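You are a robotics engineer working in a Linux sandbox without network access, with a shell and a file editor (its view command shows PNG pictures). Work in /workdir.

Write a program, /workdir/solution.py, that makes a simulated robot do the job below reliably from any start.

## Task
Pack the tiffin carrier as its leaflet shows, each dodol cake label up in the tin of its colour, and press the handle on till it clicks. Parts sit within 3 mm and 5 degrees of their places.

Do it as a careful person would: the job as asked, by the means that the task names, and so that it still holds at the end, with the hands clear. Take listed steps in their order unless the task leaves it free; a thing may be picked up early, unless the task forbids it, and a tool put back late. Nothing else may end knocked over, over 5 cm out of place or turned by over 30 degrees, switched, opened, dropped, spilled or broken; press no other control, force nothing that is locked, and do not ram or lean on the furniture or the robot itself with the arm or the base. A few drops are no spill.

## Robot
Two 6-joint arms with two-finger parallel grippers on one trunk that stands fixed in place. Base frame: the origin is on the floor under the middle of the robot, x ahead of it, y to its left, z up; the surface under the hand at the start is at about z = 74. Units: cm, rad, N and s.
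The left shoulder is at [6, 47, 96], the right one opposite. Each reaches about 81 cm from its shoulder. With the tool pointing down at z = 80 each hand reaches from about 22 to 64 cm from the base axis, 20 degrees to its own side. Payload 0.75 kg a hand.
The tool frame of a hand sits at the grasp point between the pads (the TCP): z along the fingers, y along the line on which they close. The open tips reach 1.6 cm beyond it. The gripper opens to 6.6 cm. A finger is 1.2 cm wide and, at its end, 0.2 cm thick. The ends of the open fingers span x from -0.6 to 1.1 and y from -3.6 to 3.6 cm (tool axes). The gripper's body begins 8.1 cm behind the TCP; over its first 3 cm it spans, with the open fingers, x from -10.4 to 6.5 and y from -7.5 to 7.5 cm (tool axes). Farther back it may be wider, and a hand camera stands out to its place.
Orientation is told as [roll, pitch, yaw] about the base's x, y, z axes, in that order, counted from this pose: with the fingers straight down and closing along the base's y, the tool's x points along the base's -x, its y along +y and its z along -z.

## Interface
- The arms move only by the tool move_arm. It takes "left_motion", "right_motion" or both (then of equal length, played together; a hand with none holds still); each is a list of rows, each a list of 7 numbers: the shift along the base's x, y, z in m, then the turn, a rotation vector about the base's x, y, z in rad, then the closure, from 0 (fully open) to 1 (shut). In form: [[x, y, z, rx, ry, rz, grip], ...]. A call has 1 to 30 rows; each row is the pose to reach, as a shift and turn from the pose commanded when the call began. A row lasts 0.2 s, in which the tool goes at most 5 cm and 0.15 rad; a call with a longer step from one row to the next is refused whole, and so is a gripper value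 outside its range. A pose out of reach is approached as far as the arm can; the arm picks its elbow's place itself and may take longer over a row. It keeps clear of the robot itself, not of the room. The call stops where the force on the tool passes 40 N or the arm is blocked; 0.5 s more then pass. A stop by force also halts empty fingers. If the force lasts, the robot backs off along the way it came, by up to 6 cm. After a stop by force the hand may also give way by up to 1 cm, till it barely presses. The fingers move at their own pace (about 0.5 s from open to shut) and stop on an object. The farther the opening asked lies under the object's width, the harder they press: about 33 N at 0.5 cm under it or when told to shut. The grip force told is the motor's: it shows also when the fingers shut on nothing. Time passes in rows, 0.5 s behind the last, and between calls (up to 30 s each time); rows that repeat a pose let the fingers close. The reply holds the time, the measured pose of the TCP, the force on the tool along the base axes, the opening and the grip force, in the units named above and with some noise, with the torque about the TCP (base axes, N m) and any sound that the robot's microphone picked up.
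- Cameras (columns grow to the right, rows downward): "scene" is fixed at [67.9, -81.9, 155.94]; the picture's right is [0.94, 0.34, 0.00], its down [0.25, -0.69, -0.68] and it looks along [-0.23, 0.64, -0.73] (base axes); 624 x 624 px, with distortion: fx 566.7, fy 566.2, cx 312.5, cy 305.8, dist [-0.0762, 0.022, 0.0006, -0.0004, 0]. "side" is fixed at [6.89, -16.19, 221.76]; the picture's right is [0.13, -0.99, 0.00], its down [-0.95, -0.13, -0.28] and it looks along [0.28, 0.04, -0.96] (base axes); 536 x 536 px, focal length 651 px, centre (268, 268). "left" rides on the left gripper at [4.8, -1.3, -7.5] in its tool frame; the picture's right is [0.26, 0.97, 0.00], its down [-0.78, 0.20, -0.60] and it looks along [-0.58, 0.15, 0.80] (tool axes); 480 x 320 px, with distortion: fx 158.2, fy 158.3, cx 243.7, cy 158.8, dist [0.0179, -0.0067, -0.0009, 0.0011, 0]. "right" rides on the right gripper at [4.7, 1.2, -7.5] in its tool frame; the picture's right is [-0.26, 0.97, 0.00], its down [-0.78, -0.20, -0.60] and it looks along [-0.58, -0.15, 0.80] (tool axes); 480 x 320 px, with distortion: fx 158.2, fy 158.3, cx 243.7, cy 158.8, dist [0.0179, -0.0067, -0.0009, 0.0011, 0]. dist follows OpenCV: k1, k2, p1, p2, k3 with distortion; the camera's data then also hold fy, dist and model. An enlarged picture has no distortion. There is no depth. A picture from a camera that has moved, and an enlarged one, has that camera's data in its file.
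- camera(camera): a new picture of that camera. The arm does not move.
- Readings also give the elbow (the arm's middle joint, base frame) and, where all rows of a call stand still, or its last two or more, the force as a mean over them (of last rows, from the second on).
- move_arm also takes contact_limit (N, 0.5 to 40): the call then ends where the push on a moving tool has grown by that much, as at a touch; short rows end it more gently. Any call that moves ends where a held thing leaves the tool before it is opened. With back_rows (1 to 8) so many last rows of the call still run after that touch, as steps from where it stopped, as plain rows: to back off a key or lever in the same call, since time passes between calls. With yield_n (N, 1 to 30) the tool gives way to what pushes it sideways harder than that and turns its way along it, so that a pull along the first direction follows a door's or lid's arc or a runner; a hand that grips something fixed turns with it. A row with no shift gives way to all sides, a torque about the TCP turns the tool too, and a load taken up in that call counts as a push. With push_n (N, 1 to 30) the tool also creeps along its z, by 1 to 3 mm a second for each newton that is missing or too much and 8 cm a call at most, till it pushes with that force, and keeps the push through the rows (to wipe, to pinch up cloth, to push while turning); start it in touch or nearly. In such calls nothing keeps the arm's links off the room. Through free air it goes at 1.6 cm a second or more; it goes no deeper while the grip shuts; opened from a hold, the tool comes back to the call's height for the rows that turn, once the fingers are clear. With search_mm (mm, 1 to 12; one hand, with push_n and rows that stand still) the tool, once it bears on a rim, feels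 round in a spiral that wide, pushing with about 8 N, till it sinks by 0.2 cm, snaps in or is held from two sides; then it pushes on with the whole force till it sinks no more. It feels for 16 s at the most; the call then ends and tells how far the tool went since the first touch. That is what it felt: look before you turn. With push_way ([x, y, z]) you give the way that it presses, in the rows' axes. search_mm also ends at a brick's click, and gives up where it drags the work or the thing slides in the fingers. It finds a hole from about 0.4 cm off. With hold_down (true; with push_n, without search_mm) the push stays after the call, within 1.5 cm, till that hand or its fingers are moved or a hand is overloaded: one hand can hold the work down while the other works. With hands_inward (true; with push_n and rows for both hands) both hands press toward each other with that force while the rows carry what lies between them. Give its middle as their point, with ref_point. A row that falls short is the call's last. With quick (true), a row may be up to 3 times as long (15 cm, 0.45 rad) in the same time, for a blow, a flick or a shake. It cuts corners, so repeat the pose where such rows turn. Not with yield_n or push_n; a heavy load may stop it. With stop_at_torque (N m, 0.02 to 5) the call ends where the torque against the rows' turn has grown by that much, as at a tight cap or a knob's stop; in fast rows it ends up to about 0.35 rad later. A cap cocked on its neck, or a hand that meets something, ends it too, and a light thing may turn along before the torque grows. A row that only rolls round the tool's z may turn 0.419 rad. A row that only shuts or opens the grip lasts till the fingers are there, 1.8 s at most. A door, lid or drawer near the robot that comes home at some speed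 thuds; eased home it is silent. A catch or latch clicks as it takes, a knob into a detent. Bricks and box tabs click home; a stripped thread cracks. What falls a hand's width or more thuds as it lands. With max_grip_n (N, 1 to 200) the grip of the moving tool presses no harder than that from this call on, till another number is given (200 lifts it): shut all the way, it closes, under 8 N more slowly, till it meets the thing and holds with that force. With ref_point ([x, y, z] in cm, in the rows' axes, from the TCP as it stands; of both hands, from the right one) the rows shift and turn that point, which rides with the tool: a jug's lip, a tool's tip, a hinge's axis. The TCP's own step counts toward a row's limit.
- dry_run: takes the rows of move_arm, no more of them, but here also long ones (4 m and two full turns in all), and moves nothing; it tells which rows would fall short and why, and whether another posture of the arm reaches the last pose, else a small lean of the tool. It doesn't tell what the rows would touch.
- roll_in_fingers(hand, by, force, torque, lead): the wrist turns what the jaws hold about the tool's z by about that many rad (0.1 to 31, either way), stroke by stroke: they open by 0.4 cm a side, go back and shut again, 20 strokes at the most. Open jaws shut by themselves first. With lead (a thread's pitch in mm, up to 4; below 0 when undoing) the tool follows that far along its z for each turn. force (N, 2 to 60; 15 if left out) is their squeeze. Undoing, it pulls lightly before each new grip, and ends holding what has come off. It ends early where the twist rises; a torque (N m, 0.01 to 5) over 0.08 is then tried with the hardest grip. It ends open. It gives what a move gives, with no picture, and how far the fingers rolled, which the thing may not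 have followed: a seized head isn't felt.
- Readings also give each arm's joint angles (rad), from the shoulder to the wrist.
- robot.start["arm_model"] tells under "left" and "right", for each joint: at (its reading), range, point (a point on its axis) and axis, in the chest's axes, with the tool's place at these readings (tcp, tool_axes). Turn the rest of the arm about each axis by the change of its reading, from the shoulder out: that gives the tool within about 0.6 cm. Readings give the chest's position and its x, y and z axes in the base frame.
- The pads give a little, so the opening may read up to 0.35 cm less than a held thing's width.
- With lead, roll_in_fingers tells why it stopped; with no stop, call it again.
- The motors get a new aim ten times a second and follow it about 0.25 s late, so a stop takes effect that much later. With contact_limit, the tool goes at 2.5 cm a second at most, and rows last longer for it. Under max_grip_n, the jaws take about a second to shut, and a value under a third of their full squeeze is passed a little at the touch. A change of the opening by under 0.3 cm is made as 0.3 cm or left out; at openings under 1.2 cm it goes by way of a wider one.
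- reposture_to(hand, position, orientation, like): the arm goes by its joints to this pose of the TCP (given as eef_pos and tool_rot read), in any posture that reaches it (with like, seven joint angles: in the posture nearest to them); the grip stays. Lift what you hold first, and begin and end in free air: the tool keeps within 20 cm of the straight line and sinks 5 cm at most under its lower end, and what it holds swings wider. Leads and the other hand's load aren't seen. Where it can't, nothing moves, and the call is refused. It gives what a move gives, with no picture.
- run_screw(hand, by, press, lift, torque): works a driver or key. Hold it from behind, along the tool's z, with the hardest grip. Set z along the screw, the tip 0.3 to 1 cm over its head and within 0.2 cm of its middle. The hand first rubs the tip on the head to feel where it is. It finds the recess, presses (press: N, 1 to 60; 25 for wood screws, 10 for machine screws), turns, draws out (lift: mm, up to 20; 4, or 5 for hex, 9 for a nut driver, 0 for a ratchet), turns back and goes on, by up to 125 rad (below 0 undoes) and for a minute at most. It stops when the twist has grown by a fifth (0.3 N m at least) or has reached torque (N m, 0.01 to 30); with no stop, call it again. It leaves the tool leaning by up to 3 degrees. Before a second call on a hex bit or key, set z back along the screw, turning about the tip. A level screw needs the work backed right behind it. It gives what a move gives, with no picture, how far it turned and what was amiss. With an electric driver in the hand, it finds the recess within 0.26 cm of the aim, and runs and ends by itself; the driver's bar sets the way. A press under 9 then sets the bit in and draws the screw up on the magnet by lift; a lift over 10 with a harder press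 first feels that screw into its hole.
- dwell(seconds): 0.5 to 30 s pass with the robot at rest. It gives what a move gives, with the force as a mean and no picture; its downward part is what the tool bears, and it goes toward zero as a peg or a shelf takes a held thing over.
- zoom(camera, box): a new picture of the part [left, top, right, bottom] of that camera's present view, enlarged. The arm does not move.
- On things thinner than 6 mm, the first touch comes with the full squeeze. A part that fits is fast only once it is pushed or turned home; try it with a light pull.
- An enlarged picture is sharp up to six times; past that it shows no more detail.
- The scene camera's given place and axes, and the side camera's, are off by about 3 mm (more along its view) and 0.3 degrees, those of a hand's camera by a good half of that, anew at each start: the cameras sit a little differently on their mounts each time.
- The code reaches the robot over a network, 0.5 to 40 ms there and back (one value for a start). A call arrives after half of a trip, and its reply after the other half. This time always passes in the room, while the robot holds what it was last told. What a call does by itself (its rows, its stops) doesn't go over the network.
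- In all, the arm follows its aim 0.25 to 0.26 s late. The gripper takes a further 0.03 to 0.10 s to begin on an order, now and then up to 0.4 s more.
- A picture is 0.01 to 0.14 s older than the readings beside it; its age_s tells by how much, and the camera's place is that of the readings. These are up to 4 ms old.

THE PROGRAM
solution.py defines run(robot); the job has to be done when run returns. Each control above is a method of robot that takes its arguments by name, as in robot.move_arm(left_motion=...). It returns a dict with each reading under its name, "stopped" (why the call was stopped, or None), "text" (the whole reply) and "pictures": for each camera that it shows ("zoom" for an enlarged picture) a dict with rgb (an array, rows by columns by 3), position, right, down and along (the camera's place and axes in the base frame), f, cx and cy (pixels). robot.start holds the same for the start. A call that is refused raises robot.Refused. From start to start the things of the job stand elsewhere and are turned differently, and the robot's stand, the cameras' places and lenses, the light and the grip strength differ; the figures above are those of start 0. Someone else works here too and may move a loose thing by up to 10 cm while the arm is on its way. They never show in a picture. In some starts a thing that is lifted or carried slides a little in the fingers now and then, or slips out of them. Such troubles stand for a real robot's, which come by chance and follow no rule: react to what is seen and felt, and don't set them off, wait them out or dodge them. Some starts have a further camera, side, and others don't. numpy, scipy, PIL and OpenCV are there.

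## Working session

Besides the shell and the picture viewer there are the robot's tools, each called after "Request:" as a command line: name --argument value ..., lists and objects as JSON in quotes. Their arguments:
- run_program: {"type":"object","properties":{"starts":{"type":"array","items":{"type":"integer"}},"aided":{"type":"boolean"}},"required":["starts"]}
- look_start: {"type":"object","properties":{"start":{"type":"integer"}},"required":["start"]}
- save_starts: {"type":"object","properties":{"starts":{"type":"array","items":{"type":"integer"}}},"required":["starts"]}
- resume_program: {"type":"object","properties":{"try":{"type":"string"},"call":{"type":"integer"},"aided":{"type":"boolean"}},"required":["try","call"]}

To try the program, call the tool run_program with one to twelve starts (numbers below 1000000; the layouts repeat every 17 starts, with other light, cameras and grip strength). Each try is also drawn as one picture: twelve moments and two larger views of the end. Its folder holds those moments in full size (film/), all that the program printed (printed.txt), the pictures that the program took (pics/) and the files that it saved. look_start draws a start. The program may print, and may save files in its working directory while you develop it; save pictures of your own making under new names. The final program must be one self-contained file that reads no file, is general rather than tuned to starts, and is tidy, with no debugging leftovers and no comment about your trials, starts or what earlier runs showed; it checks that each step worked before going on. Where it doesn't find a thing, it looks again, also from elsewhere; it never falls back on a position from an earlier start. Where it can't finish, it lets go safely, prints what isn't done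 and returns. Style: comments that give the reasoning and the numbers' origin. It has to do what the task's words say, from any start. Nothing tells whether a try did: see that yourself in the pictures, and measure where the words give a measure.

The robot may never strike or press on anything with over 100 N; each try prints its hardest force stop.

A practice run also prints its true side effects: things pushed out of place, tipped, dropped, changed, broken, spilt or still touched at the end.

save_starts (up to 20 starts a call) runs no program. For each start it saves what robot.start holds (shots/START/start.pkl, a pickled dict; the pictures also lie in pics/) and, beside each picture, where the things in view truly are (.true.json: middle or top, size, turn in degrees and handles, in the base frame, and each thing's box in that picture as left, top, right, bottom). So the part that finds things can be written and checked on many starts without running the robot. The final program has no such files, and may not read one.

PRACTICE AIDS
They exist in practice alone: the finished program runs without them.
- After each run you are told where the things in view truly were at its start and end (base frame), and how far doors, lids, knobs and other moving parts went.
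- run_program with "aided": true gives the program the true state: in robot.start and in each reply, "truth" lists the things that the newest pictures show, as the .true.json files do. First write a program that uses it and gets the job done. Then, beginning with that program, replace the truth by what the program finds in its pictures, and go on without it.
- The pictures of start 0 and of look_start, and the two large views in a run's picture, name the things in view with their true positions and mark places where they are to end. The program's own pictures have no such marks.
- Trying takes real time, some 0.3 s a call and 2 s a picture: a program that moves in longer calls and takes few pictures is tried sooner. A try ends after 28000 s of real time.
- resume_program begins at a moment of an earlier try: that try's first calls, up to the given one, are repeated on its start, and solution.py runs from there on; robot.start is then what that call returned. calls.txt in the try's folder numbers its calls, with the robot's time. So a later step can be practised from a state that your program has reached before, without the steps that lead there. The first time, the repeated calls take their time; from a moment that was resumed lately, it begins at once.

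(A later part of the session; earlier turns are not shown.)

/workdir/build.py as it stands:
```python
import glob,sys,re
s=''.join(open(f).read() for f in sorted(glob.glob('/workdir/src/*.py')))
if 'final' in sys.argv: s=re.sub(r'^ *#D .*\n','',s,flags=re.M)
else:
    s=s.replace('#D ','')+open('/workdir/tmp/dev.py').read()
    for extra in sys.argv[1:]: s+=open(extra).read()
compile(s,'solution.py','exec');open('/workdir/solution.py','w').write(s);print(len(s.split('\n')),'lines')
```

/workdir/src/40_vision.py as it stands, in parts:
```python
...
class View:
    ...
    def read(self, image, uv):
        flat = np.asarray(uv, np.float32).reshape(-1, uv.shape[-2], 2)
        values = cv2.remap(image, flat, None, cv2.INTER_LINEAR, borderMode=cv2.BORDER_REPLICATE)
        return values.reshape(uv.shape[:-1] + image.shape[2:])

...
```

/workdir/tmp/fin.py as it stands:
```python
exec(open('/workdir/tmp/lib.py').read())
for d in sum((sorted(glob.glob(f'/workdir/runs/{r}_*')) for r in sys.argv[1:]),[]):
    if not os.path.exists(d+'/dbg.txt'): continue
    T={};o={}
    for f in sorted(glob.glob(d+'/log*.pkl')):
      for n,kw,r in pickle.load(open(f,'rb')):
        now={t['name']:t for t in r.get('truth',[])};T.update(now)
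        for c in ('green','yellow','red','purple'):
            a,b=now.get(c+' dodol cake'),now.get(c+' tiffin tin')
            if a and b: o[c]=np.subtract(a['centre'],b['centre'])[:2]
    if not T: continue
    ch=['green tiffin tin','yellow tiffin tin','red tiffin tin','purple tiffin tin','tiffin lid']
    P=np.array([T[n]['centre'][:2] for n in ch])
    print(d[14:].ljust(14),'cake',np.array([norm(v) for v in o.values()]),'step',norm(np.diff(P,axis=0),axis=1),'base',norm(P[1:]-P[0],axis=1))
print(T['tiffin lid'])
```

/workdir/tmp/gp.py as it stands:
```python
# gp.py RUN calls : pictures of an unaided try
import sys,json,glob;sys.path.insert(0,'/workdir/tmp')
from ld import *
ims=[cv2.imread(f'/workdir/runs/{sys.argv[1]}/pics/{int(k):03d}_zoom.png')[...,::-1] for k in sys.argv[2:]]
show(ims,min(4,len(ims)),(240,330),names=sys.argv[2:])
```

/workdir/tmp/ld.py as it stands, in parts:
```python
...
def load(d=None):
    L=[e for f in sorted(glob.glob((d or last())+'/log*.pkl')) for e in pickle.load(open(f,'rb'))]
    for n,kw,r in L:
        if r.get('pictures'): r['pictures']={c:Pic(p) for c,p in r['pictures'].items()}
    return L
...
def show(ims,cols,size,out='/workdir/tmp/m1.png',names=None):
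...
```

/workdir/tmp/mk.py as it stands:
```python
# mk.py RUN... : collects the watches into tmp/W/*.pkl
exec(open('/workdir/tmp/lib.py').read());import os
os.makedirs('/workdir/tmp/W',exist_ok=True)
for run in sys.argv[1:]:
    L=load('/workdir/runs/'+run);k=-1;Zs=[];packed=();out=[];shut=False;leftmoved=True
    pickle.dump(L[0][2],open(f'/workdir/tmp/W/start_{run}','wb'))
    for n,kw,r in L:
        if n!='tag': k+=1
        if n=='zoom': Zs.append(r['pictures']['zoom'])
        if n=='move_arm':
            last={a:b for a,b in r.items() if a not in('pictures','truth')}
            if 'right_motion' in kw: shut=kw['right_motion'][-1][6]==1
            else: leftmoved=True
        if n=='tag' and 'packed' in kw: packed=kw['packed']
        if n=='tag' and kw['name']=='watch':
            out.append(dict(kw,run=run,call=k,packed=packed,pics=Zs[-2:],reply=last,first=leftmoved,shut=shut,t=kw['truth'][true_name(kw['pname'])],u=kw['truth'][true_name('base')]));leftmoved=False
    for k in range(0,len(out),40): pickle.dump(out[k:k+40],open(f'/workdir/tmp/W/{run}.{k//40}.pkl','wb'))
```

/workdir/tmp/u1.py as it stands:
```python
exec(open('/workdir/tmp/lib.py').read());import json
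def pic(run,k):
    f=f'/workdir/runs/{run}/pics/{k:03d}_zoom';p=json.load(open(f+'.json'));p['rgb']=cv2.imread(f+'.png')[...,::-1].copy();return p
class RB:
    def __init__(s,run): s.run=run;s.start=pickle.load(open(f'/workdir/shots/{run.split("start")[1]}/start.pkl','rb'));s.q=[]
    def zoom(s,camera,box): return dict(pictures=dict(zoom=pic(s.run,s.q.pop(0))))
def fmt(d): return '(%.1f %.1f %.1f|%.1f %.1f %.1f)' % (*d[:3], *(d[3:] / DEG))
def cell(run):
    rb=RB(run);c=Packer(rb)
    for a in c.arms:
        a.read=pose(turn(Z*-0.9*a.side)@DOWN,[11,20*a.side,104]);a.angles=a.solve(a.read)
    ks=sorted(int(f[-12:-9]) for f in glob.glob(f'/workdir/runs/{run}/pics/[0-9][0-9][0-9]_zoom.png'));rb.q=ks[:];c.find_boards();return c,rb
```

```bash
cd /workdir; python build.py
cat tmp/s.py | cut -c1-200 | head -20
```

```text
2516 lines
# s.py RUNPREFIX : compact summary of the debug logs
import sys,glob,re
for d in sorted(glob.glob(f'/workdir/runs/{sys.argv[1]}*')):
    out=[];W=[];G=[]
    try: lines=open(d+'/dbg.txt').readlines()
    except OSError: print(d,'no log');continue
    for l in lines:
        l=re.sub(r' +',' ',l.strip());t=l.split(' ')
        if len(t)<2 or (t[1]=='##' and t[2]=='stops') or 'untracked base as {}' in l: continue
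        l=re.sub(r' / stops so far.*','',l)
        if t[1]=='MOVE':
            m=re.match(r'(\d+) MOVE (.*) (\w)\w+ final=(\w)\w+ lean=(\d+)',l);nm=m[2];nm=''.join(w[0] for w in nm.split()) if ' ' in nm else nm
            out.append(f"{nm.upper() if m[4]=='T' else nm+'/'+m[3]}");W=[];G=[]
        elif t[1]=='gate': G.append(t[2])
        elif t[1]=='DONE':
            m=re.search(r'true\[(\S+) (\S+) (\S+) t(\d+)',l)
            out[-1]+=':%d'%len(G)+('<%d>'%round(10*(float(m[1])**2+float(m[2])**2)**.5) if m else '')+('!z%s t%s'%(m[3],m[4]) if m and (abs(float(m[3]))>.25 or int(m[4])>2) else '')
        elif t[1]=='press': out.append('p%s%s'%(t[2],'*'*int(t[3])))
        elif t[1]=='##' and ('snap' in l or 'left the tool' in l): pass
        elif t[1] in('TROUBLE','##','NOTE','untracked') or 'Error' in l or t[1]=='look' or (t[1]=='survey:' and not l.endswith('missing=[]')): out.append('\n  '+l.replace('TROUBLE the ','T ').replace(
```

Request:
run_program --starts '[7008,7009,7010,7011,7012,7013,7014,7002]' --aided true

```text
start 7008: the program ran to its end; ended at 1161 s after 662 calls; force stops 0; side effects: none; picture: runs/027_start7008/film.png
truly, at the start (base frame, cm): green tiffin tin middle [49.3, 0.7, 83.9], turned -79.0 degrees; green dodol cake middle [56.9, -27.5, 76.1], turned 55.0 degrees; yellow tiffin tin middle [59.4, 30.2, 77.0], turned -76.0 degrees; yellow dodol cake middle [31.6, -23.2, 75.9], turned -171.0 degrees; red tiffin tin middle [35.4, 34.3, 77.0], turned 90.0 degrees; red dodol cake middle [45.5, -18.6, 76.1], turned -105.0 degrees; purple tiffin tin middle [36.0, 12.5, 76.2], turned -99.0 degrees; purple dodol cake middle [34.8, -1.1, 75.3], turned -102.0 degrees; tiffin lid middle [45.2, -38.2, 76.2],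 turned -119.0 degrees; tiffin handle middle [58.8, -14.4, 75.7], turned -157.0 degrees; tiffin tin board middle [46.6, 33.5, 74.4], turned -90.0 degrees; tiffin cake board middle [47.1, -26.2, 74.4], turned -95.0 degrees
truly, at the end (base frame, cm): green tiffin tin middle [54.5, -32.4, 84.7], turned -142.0 degrees; green dodol cake middle [54.6, -32.5, 76.5], turned 20.0 degrees; yellow tiffin tin middle [54.5, -32.5, 81.0], turned -142.0 degrees; red tiffin tin middle [54.5, -32.4, 85.0], turned 38.0 degrees; red dodol cake middle [54.5, -32.4, 84.5], turned -132.0 degrees; purple tiffin tin middle [54.5, -32.4, 89.0], turned -142.0 degrees; purple dodol cake middle [54.5, -32.3, 88.5], turned -149.0 degrees; tiffin lid middle [54.5, -32.3, 92.0], turned -123.0 degrees; tiffin handle middle [54.5, -32.4, 95.9], turned -143.0 degrees
Packed the green cake.
Packed the yellow tin.
Packed the yellow cake.
Packed the red tin.
Packed the red cake.
Packed the purple tin.
Packed the purple cake.
Packed the lid.
Packed the handle.

start 7009: the program ran to its end; ended at 1100 s after 685 calls; force stops 0; side effects: none; picture: runs/027_start7009/film.png
truly, at the start (base frame, cm): green tiffin tin middle [45.5, -2.3, 83.9], turned -103.0 degrees; green dodol cake middle [32.5, -51.9, 75.3], turned 149.0 degrees; yellow tiffin tin middle [47.2, 37.1, 77.0], turned 142.0 degrees; yellow dodol cake middle [57.3, -5.7, 75.3], turned -174.0 degrees; red tiffin tin middle [32.3, 31.9, 77.0], turned -90.0 degrees; red dodol cake middle [36.4, -23.2, 76.1], turned 24.0 degrees; purple tiffin tin middle [38.1, 15.5, 77.0], turned 58.0 degrees; purple dodol cake middle [45.5, -28.1, 76.1], turned 17.0 degrees; tiffin lid middle [40.3, -38.1, 76.2],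 turned -99.0 degrees; tiffin handle middle [56.0, -36.5, 75.7], turned -80.0 degrees; tiffin tin board middle [41.5, 26.4, 74.4], turned -90.0 degrees; tiffin cake board middle [41.5, -33.7, 74.4], turned -99.0 degrees
truly, at the end (base frame, cm): green tiffin tin middle [43.9, -14.8, 83.9], turned -161.0 degrees; green dodol cake middle [44.0, -14.9, 75.7], turned 146.0 degrees; yellow tiffin tin middle [44.0, -14.9, 80.2], turned 19.0 degrees; yellow dodol cake middle [44.0, -14.9, 79.7], turned -179.0 degrees; red tiffin tin middle [43.9, -14.8, 84.2], turned -162.0 degrees; red dodol cake middle [43.9, -14.9, 83.7], turned -63.0 degrees; purple tiffin tin middle [43.9, -14.9, 88.2], turned 19.0 degrees; purple dodol cake middle [43.8, -14.9, 87.7], turned 47.0 degrees; tiffin lid middle [43.8, -15.0, 91.2], turned -71.0 degrees; tiffin handle middle [43.9, -14.8, 95.1], turned -161.0 degrees; tiffin tin board middle [41.5, 26.4, 74.4], turned -90.0 degrees
Packed the green cake.
Packed the yellow tin.
Packed the yellow cake.
Packed the red tin.
Packed the red cake.
Packed the purple tin.
Packed the purple cake.
Packed the lid.
Packed the handle.

start 7010: the program ran to its end; ended at 1106 s after 648 calls; force stops 0; side effects: none; picture: runs/027_start7010/film.png
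truly, at the start (base frame, cm): green tiffin tin middle [42.3, 6.3, 83.9], turned -74.0 degrees; green dodol cake middle [30.9, -20.8, 76.1], turned 103.0 degrees; yellow tiffin tin middle [58.4, 11.3, 76.2], turned -86.0 degrees; yellow dodol cake middle [56.5, -12.8, 76.0], turned 11.0 degrees; red tiffin tin middle [34.0, 44.1, 77.0], turned -99.0 degrees; red dodol cake middle [31.1, -9.0, 75.8], turned -84.0 degrees; purple tiffin tin middle [53.6, 37.8, 77.0], turned -83.0 degrees; purple dodol cake middle [30.1, 11.3, 75.3], turned -19.0 degrees; tiffin lid middle [33.1, -34.9, 76.2], turned 81.0 degrees; tiffin handle middle [51.5, -30.6, 75.8], turned 12.0 degrees; tiffin cake board middle [43.7, -24.4, 74.4], turned -96.0 degrees; tiffin tin board middle [42.2, 37.1, 74.4], turned -99.0 degrees
truly, at the end (base frame, cm): green tiffin tin middle [48.4, -28.1, 84.7], turned -152.0 degrees; green dodol cake middle [48.4, -28.1, 76.5], turned 47.0 degrees; yellow tiffin tin middle [48.3, -28.1, 81.0], turned 29.0 degrees; yellow dodol cake middle [48.3, -28.1, 80.5], turned 2.0 degrees; red tiffin tin middle [48.4, -28.0, 85.0], turned 28.0 degrees; red dodol cake middle [48.3, -28.0, 84.5], turned -146.0 degrees; purple tiffin tin middle [48.3, -28.1, 89.0], turned -153.0 degrees; purple dodol cake middle [48.2, -28.1, 88.5], turned -56.0 degrees; tiffin lid middle [48.2, -28.1, 92.0], turned 40.0 degrees; tiffin handle middle [48.4, -28.1, 95.9], turned -152.0 degrees
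Packed the green cake.
Packed the yellow tin.
Packed the yellow cake.
Packed the red tin.
Packed the red cake.
Packed the purple tin.
Packed the purple cake.
Packed the lid.
Packed the handle.

start 7011: the program ran to its end; ended at 1113 s after 675 calls; force stops 0; side effects: none; picture: runs/027_start7011/film.png
truly, at the start (base frame, cm): green tiffin tin middle [44.5, -7.0, 83.9], turned -90.0 degrees; green dodol cake middle [48.6, -28.8, 76.1], turned -107.0 degrees; yellow tiffin tin middle [54.1, 33.5, 77.0], turned -16.0 degrees; yellow dodol cake middle [32.6, -35.5, 76.1], turned 131.0 degrees; red tiffin tin middle [35.0, 32.0, 77.0], turned -86.0 degrees; red dodol cake middle [57.6, -12.8, 75.3], turned -10.0 degrees; purple tiffin tin middle [33.1, 12.1, 77.0], turned -43.0 degrees; purple dodol cake middle [31.4, -14.3, 75.3], turned 148.0 degrees; tiffin lid middle [46.2, -45.4, 76.2], turned 74.0 degrees; tiffin handle middle [60.2, -43.8, 75.4], turned 110.0 degrees; tiffin tin board middle [42.8, 23.3, 74.4], turned -92.0 degrees
truly, at the end (base frame, cm): green tiffin tin middle [46.7, -19.4, 83.9], turned -140.0 degrees; green dodol cake middle [46.7, -19.5, 75.7], turned -138.0 degrees; yellow tiffin tin middle [46.7, -19.4, 80.2], turned 40.0 degrees; yellow dodol cake middle [46.7, -19.4, 79.7], turned 102.0 degrees; red tiffin tin middle [46.7, -19.4, 84.2], turned 40.0 degrees; red dodol cake middle [46.6, -19.3, 83.7], turned -46.0 degrees; purple tiffin tin middle [46.6, -19.4, 88.2], turned 40.0 degrees; purple dodol cake middle [46.4, -19.3, 87.7], turned 136.0 degrees; tiffin lid middle [46.6, -19.3, 91.2], turned 104.0 degrees; tiffin handle middle [46.7, -19.4, 95.1], turned -140.0 degrees; tiffin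 tin board middle [42.8, 23.3, 74.4], turned -92.0 degrees
Packed the green cake.
Packed the yellow tin.
Packed the yellow cake.
Packed the red tin.
Packed the red cake.
Packed the purple tin.
Packed the purple cake.
Packed the lid.
Packed the handle.

start 7012: the program ran to its end; ended at 1205 s after 745 calls; force stops 0; side effects: none; picture: runs/027_start7012/film.png
truly, at the start (base frame, cm): green tiffin tin middle [42.1, -1.0, 83.9], turned -71.0 degrees; green dodol cake middle [33.4, -50.2, 75.3], turned -30.0 degrees; yellow tiffin tin middle [57.8, 13.6, 76.8], turned -86.0 degrees; yellow dodol cake middle [30.2, -40.3, 76.1], turned -82.0 degrees; red tiffin tin middle [32.9, 38.3, 77.0], turned 113.0 degrees; red dodol cake middle [27.1, 5.6, 75.3], turned -23.0 degrees; purple tiffin tin middle [30.8, 19.3, 77.0], turned -53.0 degrees; purple dodol cake middle [38.6, -14.7, 75.3], turned -74.0 degrees; tiffin lid middle [58.2, -36.3, 76.2], turned 3.0 degrees; tiffin handle middle [55.8, -8.2, 75.0], turned 97.0 degrees; tiffin tin board middle [42.0, 27.5, 74.4], turned -90.0 degrees; tiffin cake board middle [44.7, -33.8, 74.4], turned -99.0 degrees
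truly, at the end (base frame, cm): green tiffin tin middle [45.6, -26.7, 84.7], turned -155.0 degrees; green dodol cake middle [45.6, -26.7, 76.5], turned -43.0 degrees; yellow tiffin tin middle [45.7, -26.6, 81.0], turned -155.0 degrees; yellow dodol cake middle [45.7, -26.6, 80.5], turned -107.0 degrees; red tiffin tin middle [45.6, -26.6, 85.0], turned -155.0 degrees; red dodol cake middle [45.6, -26.6, 84.5], turned -104.0 degrees; purple tiffin tin middle [45.7, -26.7, 89.0], turned 26.0 degrees; purple dodol cake middle [45.6, -26.7, 88.5], turned -77.0 degrees; tiffin lid middle [45.6, -26.7, 92.0], turned 12.0 degrees; tiffin handle middle [45.6, -26.7, 95.9], turned -155.0 degrees
Packed the green cake.
Packed the yellow tin.
Packed the yellow cake.
Packed the red tin.
Packed the red cake.
Packed the purple tin.
Packed the purple cake.
Packed the lid.
Packed the handle.

start 7013: the program ran to its end; ended at 1586 s after 983 calls; force stops 0; side effects: none; picture: runs/027_start7013/film.png
truly, at the start (base frame, cm): green tiffin tin middle [49.5, -7.0, 83.9], turned -90.0 degrees; green dodol cake middle [60.3, -44.4, 76.1], turned -128.0 degrees; yellow tiffin tin middle [64.5, 27.5, 77.0], turned 157.0 degrees; yellow dodol cake middle [35.8, -3.4, 75.3], turned -112.0 degrees; red tiffin tin middle [44.8, 26.9, 77.0], turned 11.0 degrees; red dodol cake middle [37.8, -36.0, 76.1], turned -74.0 degrees; purple tiffin tin middle [44.2, 13.3, 77.0], turned -9.0 degrees; purple dodol cake middle [49.8, -25.0, 76.1], turned -105.0 degrees; tiffin lid middle [34.3, -16.0, 75.4], turned -93.0 degrees; tiffin handle middle [61.9, -7.2, 75.0], turned 51.0 degrees; tiffin tin board middle [49.2, 21.9, 74.4], turned -99.0 degrees; tiffin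 cake board middle [48.8, -36.1, 74.4], turned -90.0 degrees
truly, at the end (base frame, cm): green tiffin tin middle [53.3, -30.7, 84.7], turned -141.0 degrees; green dodol cake middle [53.4, -30.7, 76.5], turned -128.0 degrees; yellow tiffin tin middle [53.2, -30.8, 81.0], turned 38.0 degrees; yellow dodol cake middle [53.2, -30.7, 80.5], turned -168.0 degrees; red tiffin tin middle [53.3, -30.8, 85.0], turned -140.0 degrees; red dodol cake middle [53.3, -30.7, 84.5], turned -113.0 degrees; purple tiffin tin middle [53.3, -30.7, 89.0], turned 39.0 degrees; purple dodol cake middle [53.4, -30.7, 88.5], turned -122.0 degrees; tiffin lid middle [53.4, -30.7, 92.0], turned -123.0 degrees; tiffin handle middle [53.3, -30.7, 95.9], turned 39.0 degrees
Setback: the right arm stopped in row 14 (right hand): the held thing left the tool; the commanded pose is now the measured one.
Packed the green cake.
Setback: the left arm stopped in row 6 (left hand): the held thing left the tool; the commanded pose is now the measured one.
Setback: the right hand's camera does not show the yellow tin where it was.
Setback: the yellow tin does not line up with the carrier.
Packed the yellow tin.
Packed the yellow cake.
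Packed the red tin.
Packed the red cake.
Packed the purple tin.
Packed the purple cake.
Packed the lid.
Packed the handle.

start 7014: the program ran to its end; ended at 1383 s after 765 calls; force stops 0; side effects: none; picture: runs/027_start7014/film.png
truly, at the start (base frame, cm): green tiffin tin middle [52.4, 5.4, 83.9], turned -95.0 degrees; green dodol cake middle [32.7, -40.2, 75.9], turned 67.0 degrees; yellow tiffin tin middle [59.2, 40.4, 77.0], turned 67.0 degrees; yellow dodol cake middle [39.8, -4.2, 75.3], turned 95.0 degrees; red tiffin tin middle [39.4, 37.8, 77.0], turned -9.0 degrees; red dodol cake middle [48.3, -14.9, 76.1], turned 9.0 degrees; purple tiffin tin middle [34.5, 12.8, 76.7], turned 85.0 degrees; purple dodol cake middle [70.6, -28.6, 75.3], turned -40.0 degrees; tiffin lid middle [49.5, -34.6, 76.2], turned 127.0 degrees; tiffin handle middle [37.5, -19.4, 75.8], turned 6.0 degrees; tiffin tin board middle [45.1, 29.9, 74.4], turned -87.0 degrees; tiffin cake board middle [45.7, -26.1, 74.4], turned -88.0 degrees
truly, at the end (base frame, cm): green tiffin tin middle [52.5, -28.5, 84.7], turned -146.0 degrees; green dodol cake middle [52.6, -28.6, 76.5], turned -165.0 degrees; yellow tiffin tin middle [52.5, -28.5, 81.0], turned -145.0 degrees; yellow dodol cake middle [52.5, -28.5, 80.5], turned 53.0 degrees; red tiffin tin middle [52.4, -28.5, 85.0], turned -146.0 degrees; red dodol cake middle [52.4, -28.4, 84.5], turned -17.0 degrees; purple tiffin tin middle [52.4, -28.5, 89.0], turned -146.0 degrees; purple dodol cake middle [52.3, -28.4, 88.5], turned -18.0 degrees; tiffin lid middle [52.5, -28.5, 92.0], turned 120.0 degrees; tiffin handle middle [52.5, -28.5, 95.9], turned 34.0 degrees
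Setback: the right arm stopped in row 6 (right hand): the held thing left the tool; the commanded pose is now the measured one.
Packed the green cake.
Packed the yellow tin.
Packed the yellow cake.
Packed the red tin.
Packed the red cake.
Setback: the purple tin does not show in the fingers.
Packed the purple tin.
Packed the purple cake.
Packed the lid.
Setback: the right arm stopped in row 6 (right hand): the held thing left the tool; the commanded pose is now the measured one.
Packed the handle.

start 7002: the program ran to its end; ended at 1407 s after 832 calls; force stops 0; side effects: none; picture: runs/027_start7002/film.png
truly, at the start (base frame, cm): green tiffin tin middle [45.3, -5.1, 83.9], turned -103.0 degrees; green dodol cake middle [28.3, -37.8, 76.0], turned -89.0 degrees; yellow tiffin tin middle [67.4, 26.2, 76.2], turned -18.0 degrees; yellow dodol cake middle [57.4, -0.9, 75.3], turned 104.0 degrees; red tiffin tin middle [32.7, 31.7, 77.0], turned -14.0 degrees; red dodol cake middle [30.4, -4.2, 75.3], turned -177.0 degrees; purple tiffin tin middle [39.2, 16.2, 77.0], turned 150.0 degrees; purple dodol cake middle [31.1, -51.9, 75.9], turned 38.0 degrees; tiffin lid middle [43.5, -44.7, 76.2], turned -89.0 degrees; tiffin handle middle [50.8, -26.0, 75.8], turned 88.0 degrees; tiffin tin board middle [43.6, 23.3, 74.4], turned -89.0 degrees; tiffin cake board middle [43.7, -38.0, 74.4], turned -88.0 degrees
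truly, at the end (base frame, cm): green tiffin tin middle [41.8, -31.4, 84.7], turned -173.0 degrees; green dodol cake middle [41.8, -31.4, 76.5], turned -175.0 degrees; yellow tiffin tin middle [41.8, -31.4, 81.0], turned -173.0 degrees; yellow dodol cake middle [41.8, -31.3, 80.5], turned -33.0 degrees; red tiffin tin middle [41.7, -31.3, 85.0], turned -173.0 degrees; red dodol cake middle [41.8, -31.3, 84.5], turned 101.0 degrees; purple tiffin tin middle [41.7, -31.4, 89.0], turned -172.0 degrees; purple dodol cake middle [41.7, -31.3, 88.5], turned 2.0 degrees; tiffin lid middle [41.7, -31.3, 92.0], turned -34.0 degrees; tiffin handle middle [41.8, -31.4, 95.9], turned -173.0 degrees; tiffin tin board middle [43.6, 23.3, 74.4], turned -89.0 degrees
Setback: the right arm stopped in row 7 (right hand): the held thing left the tool; the commanded pose is now the measured one.
Packed the green cake.
Setback: the left hand's camera does not show the yellow tin where it was.
Packed the yellow tin.
Setback: the right hand's camera does not show the yellow cake where it was.
Setback: the left hand's camera does not show the yellow cake where it was.
Setback: no camera shows the yellow cake on the table.
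Setback: the yellow cake does not show in the carrier.
Packed the yellow cake.
Packed the red tin.
Packed the red cake.
Packed the purple tin.
Packed the purple cake.
Packed the lid.
Packed the handle.
```

```bash
cd /workdir; python tmp/s.py 027 | grep -v untracked | cut -c1-230; python tmp/fin.py 027 | cut -c1-110 | head -8
```

```text
7002 | handle/r base/r gc/r GC 
  97 T right arm stopped in row 7 (right hand): the held thing left the tool; the commanded pose is now the meas
   GC:6<0> yt/l 
  165 T left hand's camera does not show the yellow tin where it was
   yt/l YT:8<1> yc/r 
  262 T right hand's camera does not show the yellow cake where it was
   yc/l 
  277 T left hand's camera does not show the yellow cake where it was
  285 survey: boards=2 missing=['yellow cake']
  345 look round: boards=2 missing=['yellow cake']
  345 TROUBLE no camera shows the yellow cake on the table
  349 T yellow cake does not show in the carrier
   yc/r YC:6<1> rt/l rt/r RT:6<0> RC 
  583 NOTE reseat [0.06 0.03 0.02] true[0.0 0.1 0.0 t0]
  :6<1> pt/l PT:5<1> pc/r PC:5<2> LID:3<2> HANDLE p12 p16*:3<0> n=832
7008 | lid/r gc/r base/r GC:6<1> yt/l YT:10<1> YC 
  282 NOTE reseat [0.06 0.06 0.01] true[0.0 -0.1 0.0 t0]
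  :7<1> rt/l RT:6<1> RC:5<1> pt/l PT:6<0> PC:4<1> LID:4<1> 
   HANDLE p12 p16*:8<0> n=662
7009 | rc/r pc/r yc/r base/r GC 
  168 NOTE reseat [0.06 0.25 0.01] true[0.1 0.0 0.0 t0]
  :6<1> yt/l YT:8<1> YC:7<1> rt/l RT:6<0> RC:5<0> pt/l PT:6<1> PC:6<1> LID:4<2> HANDLE p12 p16*:2<0> n=685
7010 | yc/r handle/r base/r GC:6<0> yt/l YT:9<0> YC:6<1> rt/l RT:6<0> RC:6<1> pt/l PT:6<0> pc/l PC:4<1> LID:3<1> HANDLE p12 p16 p20*:2<0> n=648
7011 | rc/r gc/r base/r GC 
  129 NOTE reseat [0.05 0.27 0.01] true[0.0 -0.1 0.0 t0]
  :6<1> yt/l YT:8<1> YC:9<1> rt/l RT:7<0> RC:5<1> pt/l PT:6<1> PC:7<2> LID:3<1> handle/r HANDLE p12 p16*:3<0> n=675
7012 | lid/r handle/r base/r GC:6<0> 
   yt/l yt/r yt/r YT:9<1> YC:6<1> rt/l RT:6<1> RC 
  488 NOTE reseat [ 0.07 -0. 0.01] true[-0.1 0.1 0.0 t0]
  :7<1> pt/l PT:8<0> PC:5<1> LID:4<0> HANDLE p12 p16 p20 p25*:2<0> n=745
7013 | pc/r 
   base/r 
  50 T right arm stopped in row 14 (right hand): the held thing left the tool; the commanded pose is now the mea
   base/r 
   GC:7<1> 
   yt/l 
  158 T left arm stopped in row 6 (left hand): the held thing left the tool; the commanded pose is now the measu
   yt/l 
   yt/r 
   YT 
  232 T right hand's camera does not show the yellow tin where it was
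   YT 
  416 T yellow tin does not line up with the carrier
   YT:9<2> 
   YC:7<1> rt/l RT:6<0> RC:7<1> pt/l PT:9<1> PC:5<0> LID:5<1> handle/r HANDLE p12*:3<0> n=983
7014 | lid/r pc/r base/r gc/r GC 
  121 T right arm stopped in row 6 (right hand): the held thing left the tool; the commanded pose is now the mea
   GC:7<1> pt/l yt/l YT:8<1> YC:6<1> rt/l RT:6<1> RC:5<1> pt/l PT 
  506 T purple tin does not show in the fingers
   PT:5<1> PC:4<2> LID:4<0> HANDLE 
  661 T right arm stopped in row 6 (right hand): the held thing left the tool; the commanded pose is now the mea
   HANDLE p12 p16 p20 p25*:10<0> n=765
027_start7002  cake [0.  0.1 0.1 0.1] step [0.   0.14 0.1  0.1 ] base [0.   0.14 0.1  0.14]
027_start7008  cake [0.14 0.1  0.   0.1 ] step [0.1 0.1 0.  0.1] base [0.1 0.  0.  0.1]
027_start7009  cake [0.14 0.   0.1  0.1 ] step [0.14 0.14 0.1  0.14] base [0.14 0.   0.1  0.22]
027_start7010  cake [0.  0.  0.1 0.1] step [0.1  0.14 0.14 0.1 ] base [0.1 0.1 0.1 0.2]
027_start7011  cake [0.1  0.   0.14 0.22] step [0.  0.  0.1 0.1] base [0.   0.   0.1  0.14]
027_start7012  cake [0.  0.  0.  0.1] step [0.14 0.1  0.14 0.1 ] base [0.14 0.1  0.1  0.  ]
027_start7013  cake [0.1 0.1 0.1 0.1] step [0.14 0.1  0.1  0.1 ] base [0.14 0.1  0.   0.1 ]
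027_start7014  cake [0.14 0.   0.1  0.14] step [0.  0.1 0.  0.1] base [0.  0.1 0.1 0. ]
```

```bash
cd /workdir; awk '$1>=255 && $1<=356' runs/027_start7002/dbg.txt | grep -v "travel" | cut -c1-170 | head -20; echo; awk '$1>=236 && $1<=417' runs/027_start7013/dbg.txt | grep -v "travel\|err=" | cut -c1-100 | awk 'NR<14 || NR%3==0' | head -32; echo;  awk '$1>=492 && $1<=514' runs/027_start7014/dbg.txt | grep -v "travel" | cut -c1-140
```

```text
255 MOVE yellow cake right final=False lean=48 level=True [57.7 -0.8 76.6] -> [ 44.  -12.   76.6] vs[0.3 0.1 0.0 t0/0 y0]
260   sight yellow cake 0.43 d=(0.04 0.65 0.19|1.5 -0.6 -0.0)
260      err=(-0.05 -0.22 0.25|-0.3 1.6 0.2) vs[0.3 0.3 0.0 t0/0 y0]
262   sight yellow cake 0.40 d=(0.01 0.03 0.02|-0.5 0.7 0.0)
262 TROUBLE the right hand's camera does not show the yellow cake where it was
271 survey: boards=2 missing=[] 
272 MOVE yellow cake left final=False lean=48 level=True [57.7 -0.8 76.6] -> [ 42.5 -10.5  76.6] vs[0.3 0.1 0.0 t0/0 y0]
277   sight yellow cake 0.36 d=(1.42 1.79 -0.47|1.1 2.6 0.0)
277 TROUBLE the left hand's camera does not show the yellow cake where it was
285 survey: boards=2 missing=['yellow cake'] 
345 look round: boards=2 missing=['yellow cake'] 
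345 TROUBLE no camera shows the yellow cake on the table
349    watch [61 14 70 15] 2 dt=0.44 rel[-14.87 -28.17 5.38 t0/0 y0]
349 TROUBLE the yellow cake does not show in the carrier

237   untracked yellow cake as {'green cake': 39.374795628949116, 'yellow cake': 0.0, 'red cake': 36
240 survey: boards=2 missing=[] 
241 MOVE yellow tin right final=True lean=0 level=True [46.9 -7.1 78.5] -> [ 53.2 -29.8  83.3] vs[0.
245   sight yellow tin 0.70 d=(-0.44 0.57 -0.08|-0.1 -0.6 -1.0)
247   sight yellow tin 0.69 d=(0.05 -0.03 0.00|0.0 -0.3 -0.3)
251   at grasp d=(-0.05 0.11 0.39|0.5 -0.1 -0.2)
252   opening 0.29 force 32.6
254   hold yellow tin 0.69 d=(-0.23 0.56 -0.19|0.3 -0.5 0.0) vs[0.1 0.0 0.2 t1/1 y-8]
260    watch [41 46 53 71] 1 dt=0.32 rel[-0.14 -0.10 0.07 t0/0 y-7]
263    watch [46 53 58 70] 3 dt=0.13 rel[-0.04 -0.15 0.02 t0/0 y-5]
263   gate 0 h=17.9 0.39 -0.08 t0.3 c0.1
266    watch [46 55 54 68] 3 dt=0.18 rel[-0.09 -0.17 0.08 t0/0 y1]
266   gate 0 h=17.9 0.63 0.08 t0.3 c0.2
269   gate 0 h=17.9 0.21 -0.08 t0.3 c0.1
277    watch [50 59 33 68] 0 dt=0.12 rel[-0.02 -0.07 0.02 t0/0 y2]
280   gate 3 h=11.7 0.05 0.14 t0.3 c0.1
283   grasp slid 0.81 swung 6
287   gate 0 h=17.9 0.29 0.12 t0.6 c0.2
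293    watch [47 16 48 70] 2 dt=0.34 rel[-1.00 -0.64 0.31 t3/0 y0]
296    watch [47 21 34 71] 3 dt=0.28 rel[-0.64 -0.56 0.28 t4/0 y13]
299   gate 0 h=17.9 0.19 0.08 t2.2 c0.1
307    watch [47  9 57 68] 2 dt=0.33 rel[-1.37 -0.67 -0.09 t9/2 y11]
311   gate 1 h=14.7 0.25 0.01 t0.7 c0.5
327    turns 5 -8 0.03
327   grasp slid 0.84 swung 9
331   gate 2 h=13.5 0.18 -0.02 t2.4 c0.1
335    watch [36 15 65 44] 0 dt=0.17 rel[-0.38 -1.10 0.67 t15/4 y7]
345    watch [40 20 61 55] 3 dt=0.56 rel[0.26 -1.23 0.85 t13/3 y7]
349    turns 1 -2 -0.19
349   grasp slid 1.34 swung 14
356   grasp slid 0.56 swung 16
366   grasp slid 0.16 swung 17

493 survey: boards=2 missing=[] 
494 MOVE purple tin right final=True lean=0 level=True [33.3  1.1 78.5] -> [ 52.4 -29.3  91.3] vs[-0.0 -0.4 0.1 t0/0 y-0]
498   sight purple tin 0.61 d=(-0.00 0.17 -0.00|1.0 1.7 0.1)
498      err=(-0.22 0.33 0.49|1.5 -1.0 -1.2) vs[-0.1 -0.4 0.1 t0/0 y-0]
500   sight purple tin 0.61 d=(0.07 0.01 0.02|-0.0 0.0 -0.1)
500      err=(-0.25 0.33 0.47|1.6 -1.0 -1.2) vs[-0.0 -0.4 0.1 t0/0 y-0]
503   at grasp d=(0.11 -0.15 -0.07|-0.3 -0.4 -0.0)
504   opening 0.2 force 33.7
506   hold purple tin 0.38 d=(-0.58 0.25 0.11|5.2 -3.1 0.0) vs[0.3 -0.4 2.5 t1/3 y-0]
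506 TROUBLE the purple tin does not show in the fingers
508   hold purple tin 0.38 d=(-0.47 0.26 0.52|2.0 -3.0 -0.0) vs[0.3 -0.3 2.7 t1/4 y1]
512   put d=(0.30 0.28 0.68|0.9 -0.6 0.2)
```

```bash
cd /workdir; awk '$1>=269 && $1<=335' runs/027_start7013/dbg.txt | grep -v "travel\|err=" | cut -c1-100; cat > tmp/t1.py <<'E'
exec(open('/workdir/tmp/lib.py').read())
ims=[];N=[]
for run,ks in (('027_start7002',(260,262,277)),('027_start7014',(506,)),('027_start7013',(279,280,282,283,292,293,306,307))):
    L=[e for e in load('/workdir/runs/'+run) if e[0]!='tag']
    for k in ks:
        if L[k][0]=='zoom': ims.append(np.asarray(L[k][2]['pictures']['zoom']['rgb']));N.append(k)
show(ims,4,(330,220),names=N)
E
python tmp/t1.py
```

```text
269    watch [47 57 60 65] 0 dt=0.15 rel[-0.03 -0.11 0.02 t0/0 y1]
269   gate 0 h=17.9 0.21 -0.08 t0.3 c0.1
273    watch [50 59 53 66] 3 dt=0.05 rel[-0.06 -0.16 0.00 t0/0 y1]
273   gate 1 h=14.7 0.11 0.15 t0.1 c0.1
277    watch [50 59 33 68] 0 dt=0.12 rel[-0.02 -0.07 0.02 t0/0 y2]
277   gate 2 h=13.5 0.05 -0.03 t0.3 c0.1
280    watch [54 56 46 56] 4 dt=0.18 rel[0.07 -0.06 0.09 t0/0 y0]
280   gate 3 h=11.7 0.05 0.14 t0.3 c0.1
283    watch [51 17 50 69] 2 dt=0.49 rel[-0.71 -0.21 -0.10 t0/0 y-1]
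283   gate 4 h=9.0 0.80 0.02 t1.0 c0.0
283   grasp slid 0.81 swung 6
287    turns 1 -8 -0.03
287    watch [46 20 47 70] 0 dt=0.78 rel[-0.80 -0.25 0.02 t2/0 y2]
287   gate 0 h=17.9 0.29 0.12 t0.6 c0.2
290    watch [47 23 40 70] 2 dt=0.13 rel[-0.74 -0.34 -0.03 t1/0 y1]
290   gate 0 h=17.9 0.34 -0.23 t1.6 c0.1
293    watch [47 16 48 70] 2 dt=0.34 rel[-1.00 -0.64 0.31 t3/0 y0]
293   gate 0 h=17.9 0.38 0.31 t2.3 c0.1
296    turns -2 13 0.17
296    watch [47 21 34 71] 3 dt=0.28 rel[-0.64 -0.56 0.28 t4/0 y13]
296   gate 0 h=17.9 1.48 -0.02 t1.8 c0.0
299    watch [47 17 33 70] 3 dt=0.19 rel[-0.71 -0.39 0.28 t6/0 y13]
299   gate 0 h=17.9 0.19 0.08 t2.2 c0.1
303    watch [49 16 35 67] 2 dt=0.33 rel[-1.00 -0.52 0.23 t9/1 y12]
303   gate 1 h=14.7 0.44 0.18 t1.0 c0.4
307    watch [47  9 57 68] 2 dt=0.33 rel[-1.37 -0.67 -0.09 t9/2 y11]
307   gate 1 h=14.7 0.51 -0.25 t1.7 c0.7
311    watch [42 13 59 67] 0 dt=0.17 rel[-1.30 -0.71 0.16 t7/3 y11]
311   gate 1 h=14.7 0.25 0.01 t0.7 c0.5
317    watch [34 14 62 44] 2 dt=0.26 rel[-0.57 -0.73 0.48 t20/4 y16]
317   gate 2 h=13.5 0.51 0.22 t4.3 c0.2
327    turns 5 -8 0.03
327    watch [36 16 66 44] 0 dt=0.20 rel[-0.59 -0.84 0.52 t19/4 y8]
327   gate 2 h=13.5 0.92 0.07 t4.4 c0.2
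327   grasp slid 0.84 swung 9
331    turns 9 -8 -0.01
331    watch [34 15 67 43] 0 dt=0.65 rel[-0.45 -1.04 0.64 t16/4 y14]
331   gate 2 h=13.5 0.18 -0.02 t2.4 c0.1
331   grasp slid 0.86 swung 11
335    turns 10 -6 0.01
335    watch [36 15 65 44] 0 dt=0.17 rel[-0.38 -1.10 0.67 t15/4 y7]
335   gate 2 h=13.5 0.86 0.12 t1.6 c0.3
335   grasp slid 1.08 swung 11
```

View /workdir/tmp/m1.png

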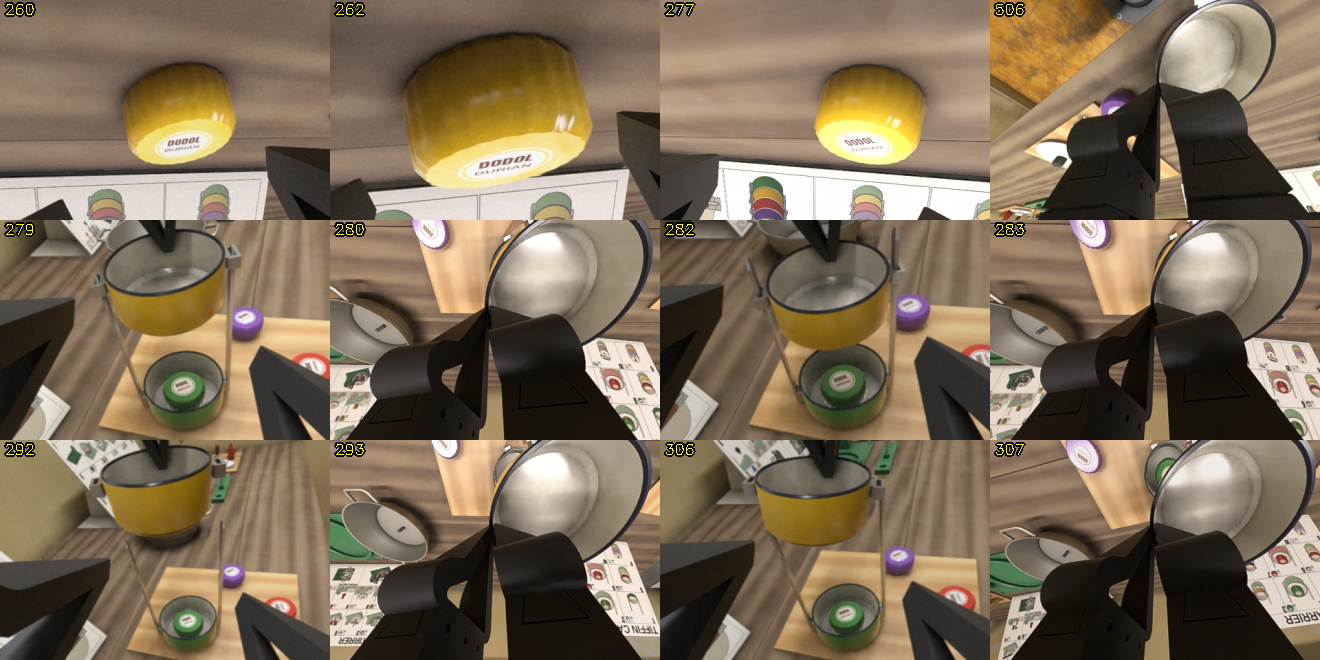

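```bash
cd /workdir; cat tmp/w.py | cut -c1-240; cat tmp/hw2.py | cut -c1-240; NEAR=1 DOT=12 python tmp/w.py 027_start7013 280 283 287
```

```text
# w.py RUN call... : draws the watch fits
exec(open('/workdir/tmp/lib.py').read())
import os;L=load('/workdir/runs/'+sys.argv[1]);ims=[];k=-1;Zs=[];packed=();names=[]
for n,kw,r in L:
    if n!='tag': k+=1
    if n=='zoom': Zs.append(r['pictures']['zoom'])
    if n=='tag' and 'packed' in kw: packed=kw['packed']
    if n=='tag' and kw['name']=='watch' and str(k) in sys.argv[2:]:
        c=Part('base',kw['carrier']);c.shape=carrier_shape(packed);p=Part(kw['pname'],kw['part'])
        for pic,C in((Zs[-2],kw['far']),(Zs[-1],kw['near'])):
            v=View(pic);v.T=C;v=v.behind([c,p]);ims.append(draw(v,[c,p],2));names.append(k)
ims=ims[1::2] if os.environ.get("NEAR") else ims;names=names[1::2] if os.environ.get("NEAR") else names
show(ims,min(4,len(ims)),(330,400) if len(ims)>2 else (650,650),names=names)
# hw2.py RUN : replays the watches of a W set with the present code (env KIND filters, YAW perturbs)
import os
exec(open('/workdir/tmp/lib.py').read().replace(".replace('#D return','return')",".replace('#D dbg_watch','dbg_watch')"))
exec(open('/workdir/tmp/wl.py').read().split('\n',1)[1]);import time
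if os.environ.get('PATCH'): exec(open(os.environ['PATCH']).read())
class RB:
    start=pickle.load(open('/workdir/tmp/W/start_'+sys.argv[1],'rb'));q=[]
    def zoom(s,**kw): return dict(pictures=dict(zoom=s.q.pop(0)))
c=Packer(RB());rng=np.random.default_rng(int(os.environ.get('SEED',0)));R={};t0=time.time();SC=[];a=c.right
IMS=[]
def fmt(d): return '(%.2f %.2f %.2f|%.1f %.1f %.1f)' % (*d[:3], *(d[3:] / DEG))
def dbg_watch(free,poses,scores,fits):
    global sc,FITS;sc=scores;FITS=fits
for w in watches([sys.argv[1]],lambda w:True):
    for arm in c.arms: arm.note(w['reply'])
    if not re.search(os.environ.get('KIND',''),w['pname']):
        if w['pname'].endswith('cake'): c.tilts.append(difference(a.read,w['tool'])[3:5])
        continue
    first=w['first'];t,u=w['t'],w['u']
    if t['tilt']>15 or u['tilt']>5 or (w['run']=='019_start106' and w['call']>683): continue
    if first:
        c.packed=w['packed'];p=Part(w['pname'],w['part']);b=Part('base',standing(w['carrier']));b.shape=carrier_shape(c.packed);c.parts={'base':b,p.name:p};free=False
        b.T=spun(b.T,(wrap(u['yaw']-yaw_of(b.T)/DEG,180)+rng.normal()*1.5)*DEG)
        a.error=difference(a.read,w['tool'])+rng.normal(size=6)*[.3,.3,.2,.015,.015,.01];a.hold=inverse(w['tool'])@w['part']
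        c.left.error=difference(c.left.read,w['far']@inverse(c.left.mount))*.5
        a.error[5]+=float(os.environ.get('YAW',0))*DEG*rng.choice([-1,1])*(not p.round)
    if not w['shut'] and not free: p.T=upright(b.T[:3,3]+Z*SEATS[p.name],yaw_of(b.T)+math.pi*round((yaw_of(p.T)-yaw_of(b.T))/math.pi));free=True
    if w['shut'] and free: a.hold=inverse(a.tool)@p.T;free=False
    a.load=None if free else p;a.carry();RB.q=list(w['pics'])
    try: VV=c.watch(p,first)
    except Trouble as e: print(w['call'],'LOST',str(e)[-10:],end='; ');continue
    e=versus(p,t)[0]-versus(b,u)[0];ye=0 if p.round else wrap(versus(p,t)[2]-versus(b,u)[2],180)
    R.setdefault(p.kind+'*'*free,[]).append([norm(e[:2]),ye]);SC.append(sc)
    if str(w['call']) in os.environ.get('DRAW','').split():
        IMS+=[draw(v,[b,p],2) for v in VV]
        for s_,P in FITS: print('    ',np.round(s_,2),round(sum(s_),2),(versus(Part(p.name,P[3]),t)[0]-versus(Part('base',P[2]),u)[0]).round(2),(difference(a.read,P[1])[3:]/DEG).round(1))
        show(IMS,4,(330,400) if len(IMS)>2 else (650,650))
    if os.environ.get('ALL'): print(w['call'],'%.2f/%.1f'%(norm(e[:2]),ye),end='; ')
    elif (norm(e[:2])>.27 or abs(ye)>3.5) and not os.environ.get('Q'):
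        print(w['call'],''.join(x[0] for x in p.name.split())+'*'*free,'h%.0f'%w['h'],'%.1f,%.1f'%tuple(e[:2]),'y%.0f'%ye*int(abs(ye)>3),'t%d'%u['tilt']*(u['tilt']>1),end='; ')
pickle.dump(R,open(f'/workdir/tmp/R_{sys.argv[1]}.pkl','wb'))
```

View /workdir/tmp/m1.png

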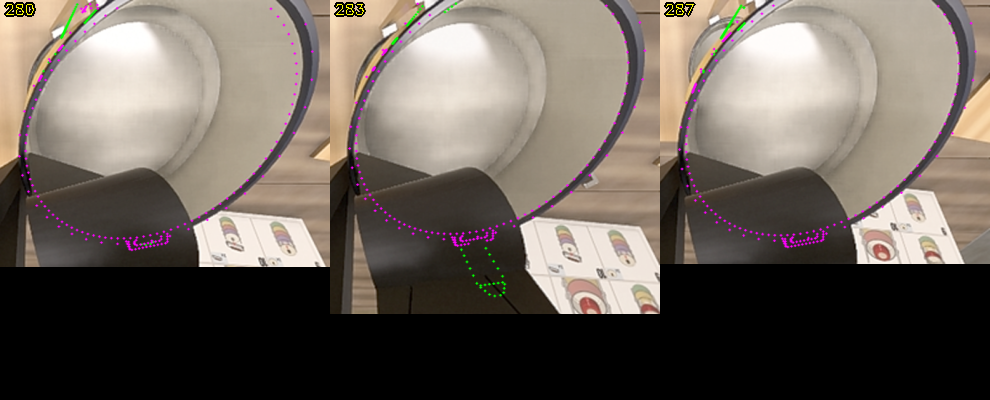

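```bash
cd /workdir; python tmp/mk.py 027_start7013 2>&1 | tail -2; ls tmp/W | grep 027 | head -3; KIND="yellow tin" ALL=1 DOT=10 DRAW="280 283" python tmp/hw2.py 027_start7013 | cut -c1-900
```

```text
027_start7013.0.pkl
027_start7013.1.pkl
027_start7013.2.pkl
260 0.17/-4.1; 263 0.11/-3.9; 266 0.14/-0.2; 269 0.14/-0.0; 273 0.09/1.0; 277 0.08/1.0;      [0.54 0.56 0.51 0.67] 2.29 [0.05 0.07 0.11] [-1.9  0.4  3.9]
     [0.54 0.56 0.51 0.67] 2.29 [0.05 0.07 0.11] [-1.9  0.4  3.9]
     [0.52 0.15 0.39 0.68] 1.74 [-0.83 -0.4   0.21] [-2.4  1.2  5.3]
     [0.54 0.35 0.37 0.68] 1.94 [-0.15 -0.14  0.15] [-2.8  1.7  4.4]
     [0.54 0.56 0.55 0.34] 1.99 [0.06 0.05 0.1 ] [-3.7  2.7  4.6]
280 0.09/-0.1;      [0.52 0.55 0.6  0.66] 2.32 [-0.04  0.06  0.04] [-2.1  0.2  4.2]
     [0.52 0.55 0.6  0.65] 2.32 [-0.05  0.06  0.04] [-2.1  0.2  4.2]
     [0.51 0.16 0.6  0.67] 1.94 [-0.82 -0.16 -0.06] [-2.1  1.2  5.3]
     [0.52 0.55 0.47 0.64] 2.18 [-0.04  0.06  0.03] [-3.1  1.1  3.9]
     [0.52 0.55 0.47 0.65] 2.19 [-0.04  0.06  0.03] [-3.1  1.1  3.9]
283 0.08/0.5; 287 0.11/1.5; 290 0.11/1.0; 293 0.16/2.0; 296 0.08/2.3; 299 0.10/0.8; 303 0.15/0.7; 307 0.13/-0.6; 311 0.38/-0.9; 335 LOST yellow tin; 345 0.42/10.2; 349 0.44/6.9; 356 0.90/9.5; 386 0.35/8.0; 396 0.15/3.6; 406 0.07/0.8; 416 0.11/-0.1; 454 0.12/1.1; 458 0.11/0.7; 461 0.12/-0.5; 465 0.16/-0.0; 470 0.14/0.1; 473 0.10/-0.7; 476 0.05/-0.2; 479 0.12/0.5; 482 0.11/-0.3; 485 0.14/-0.3; 491 0.17/-0.2; 
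```

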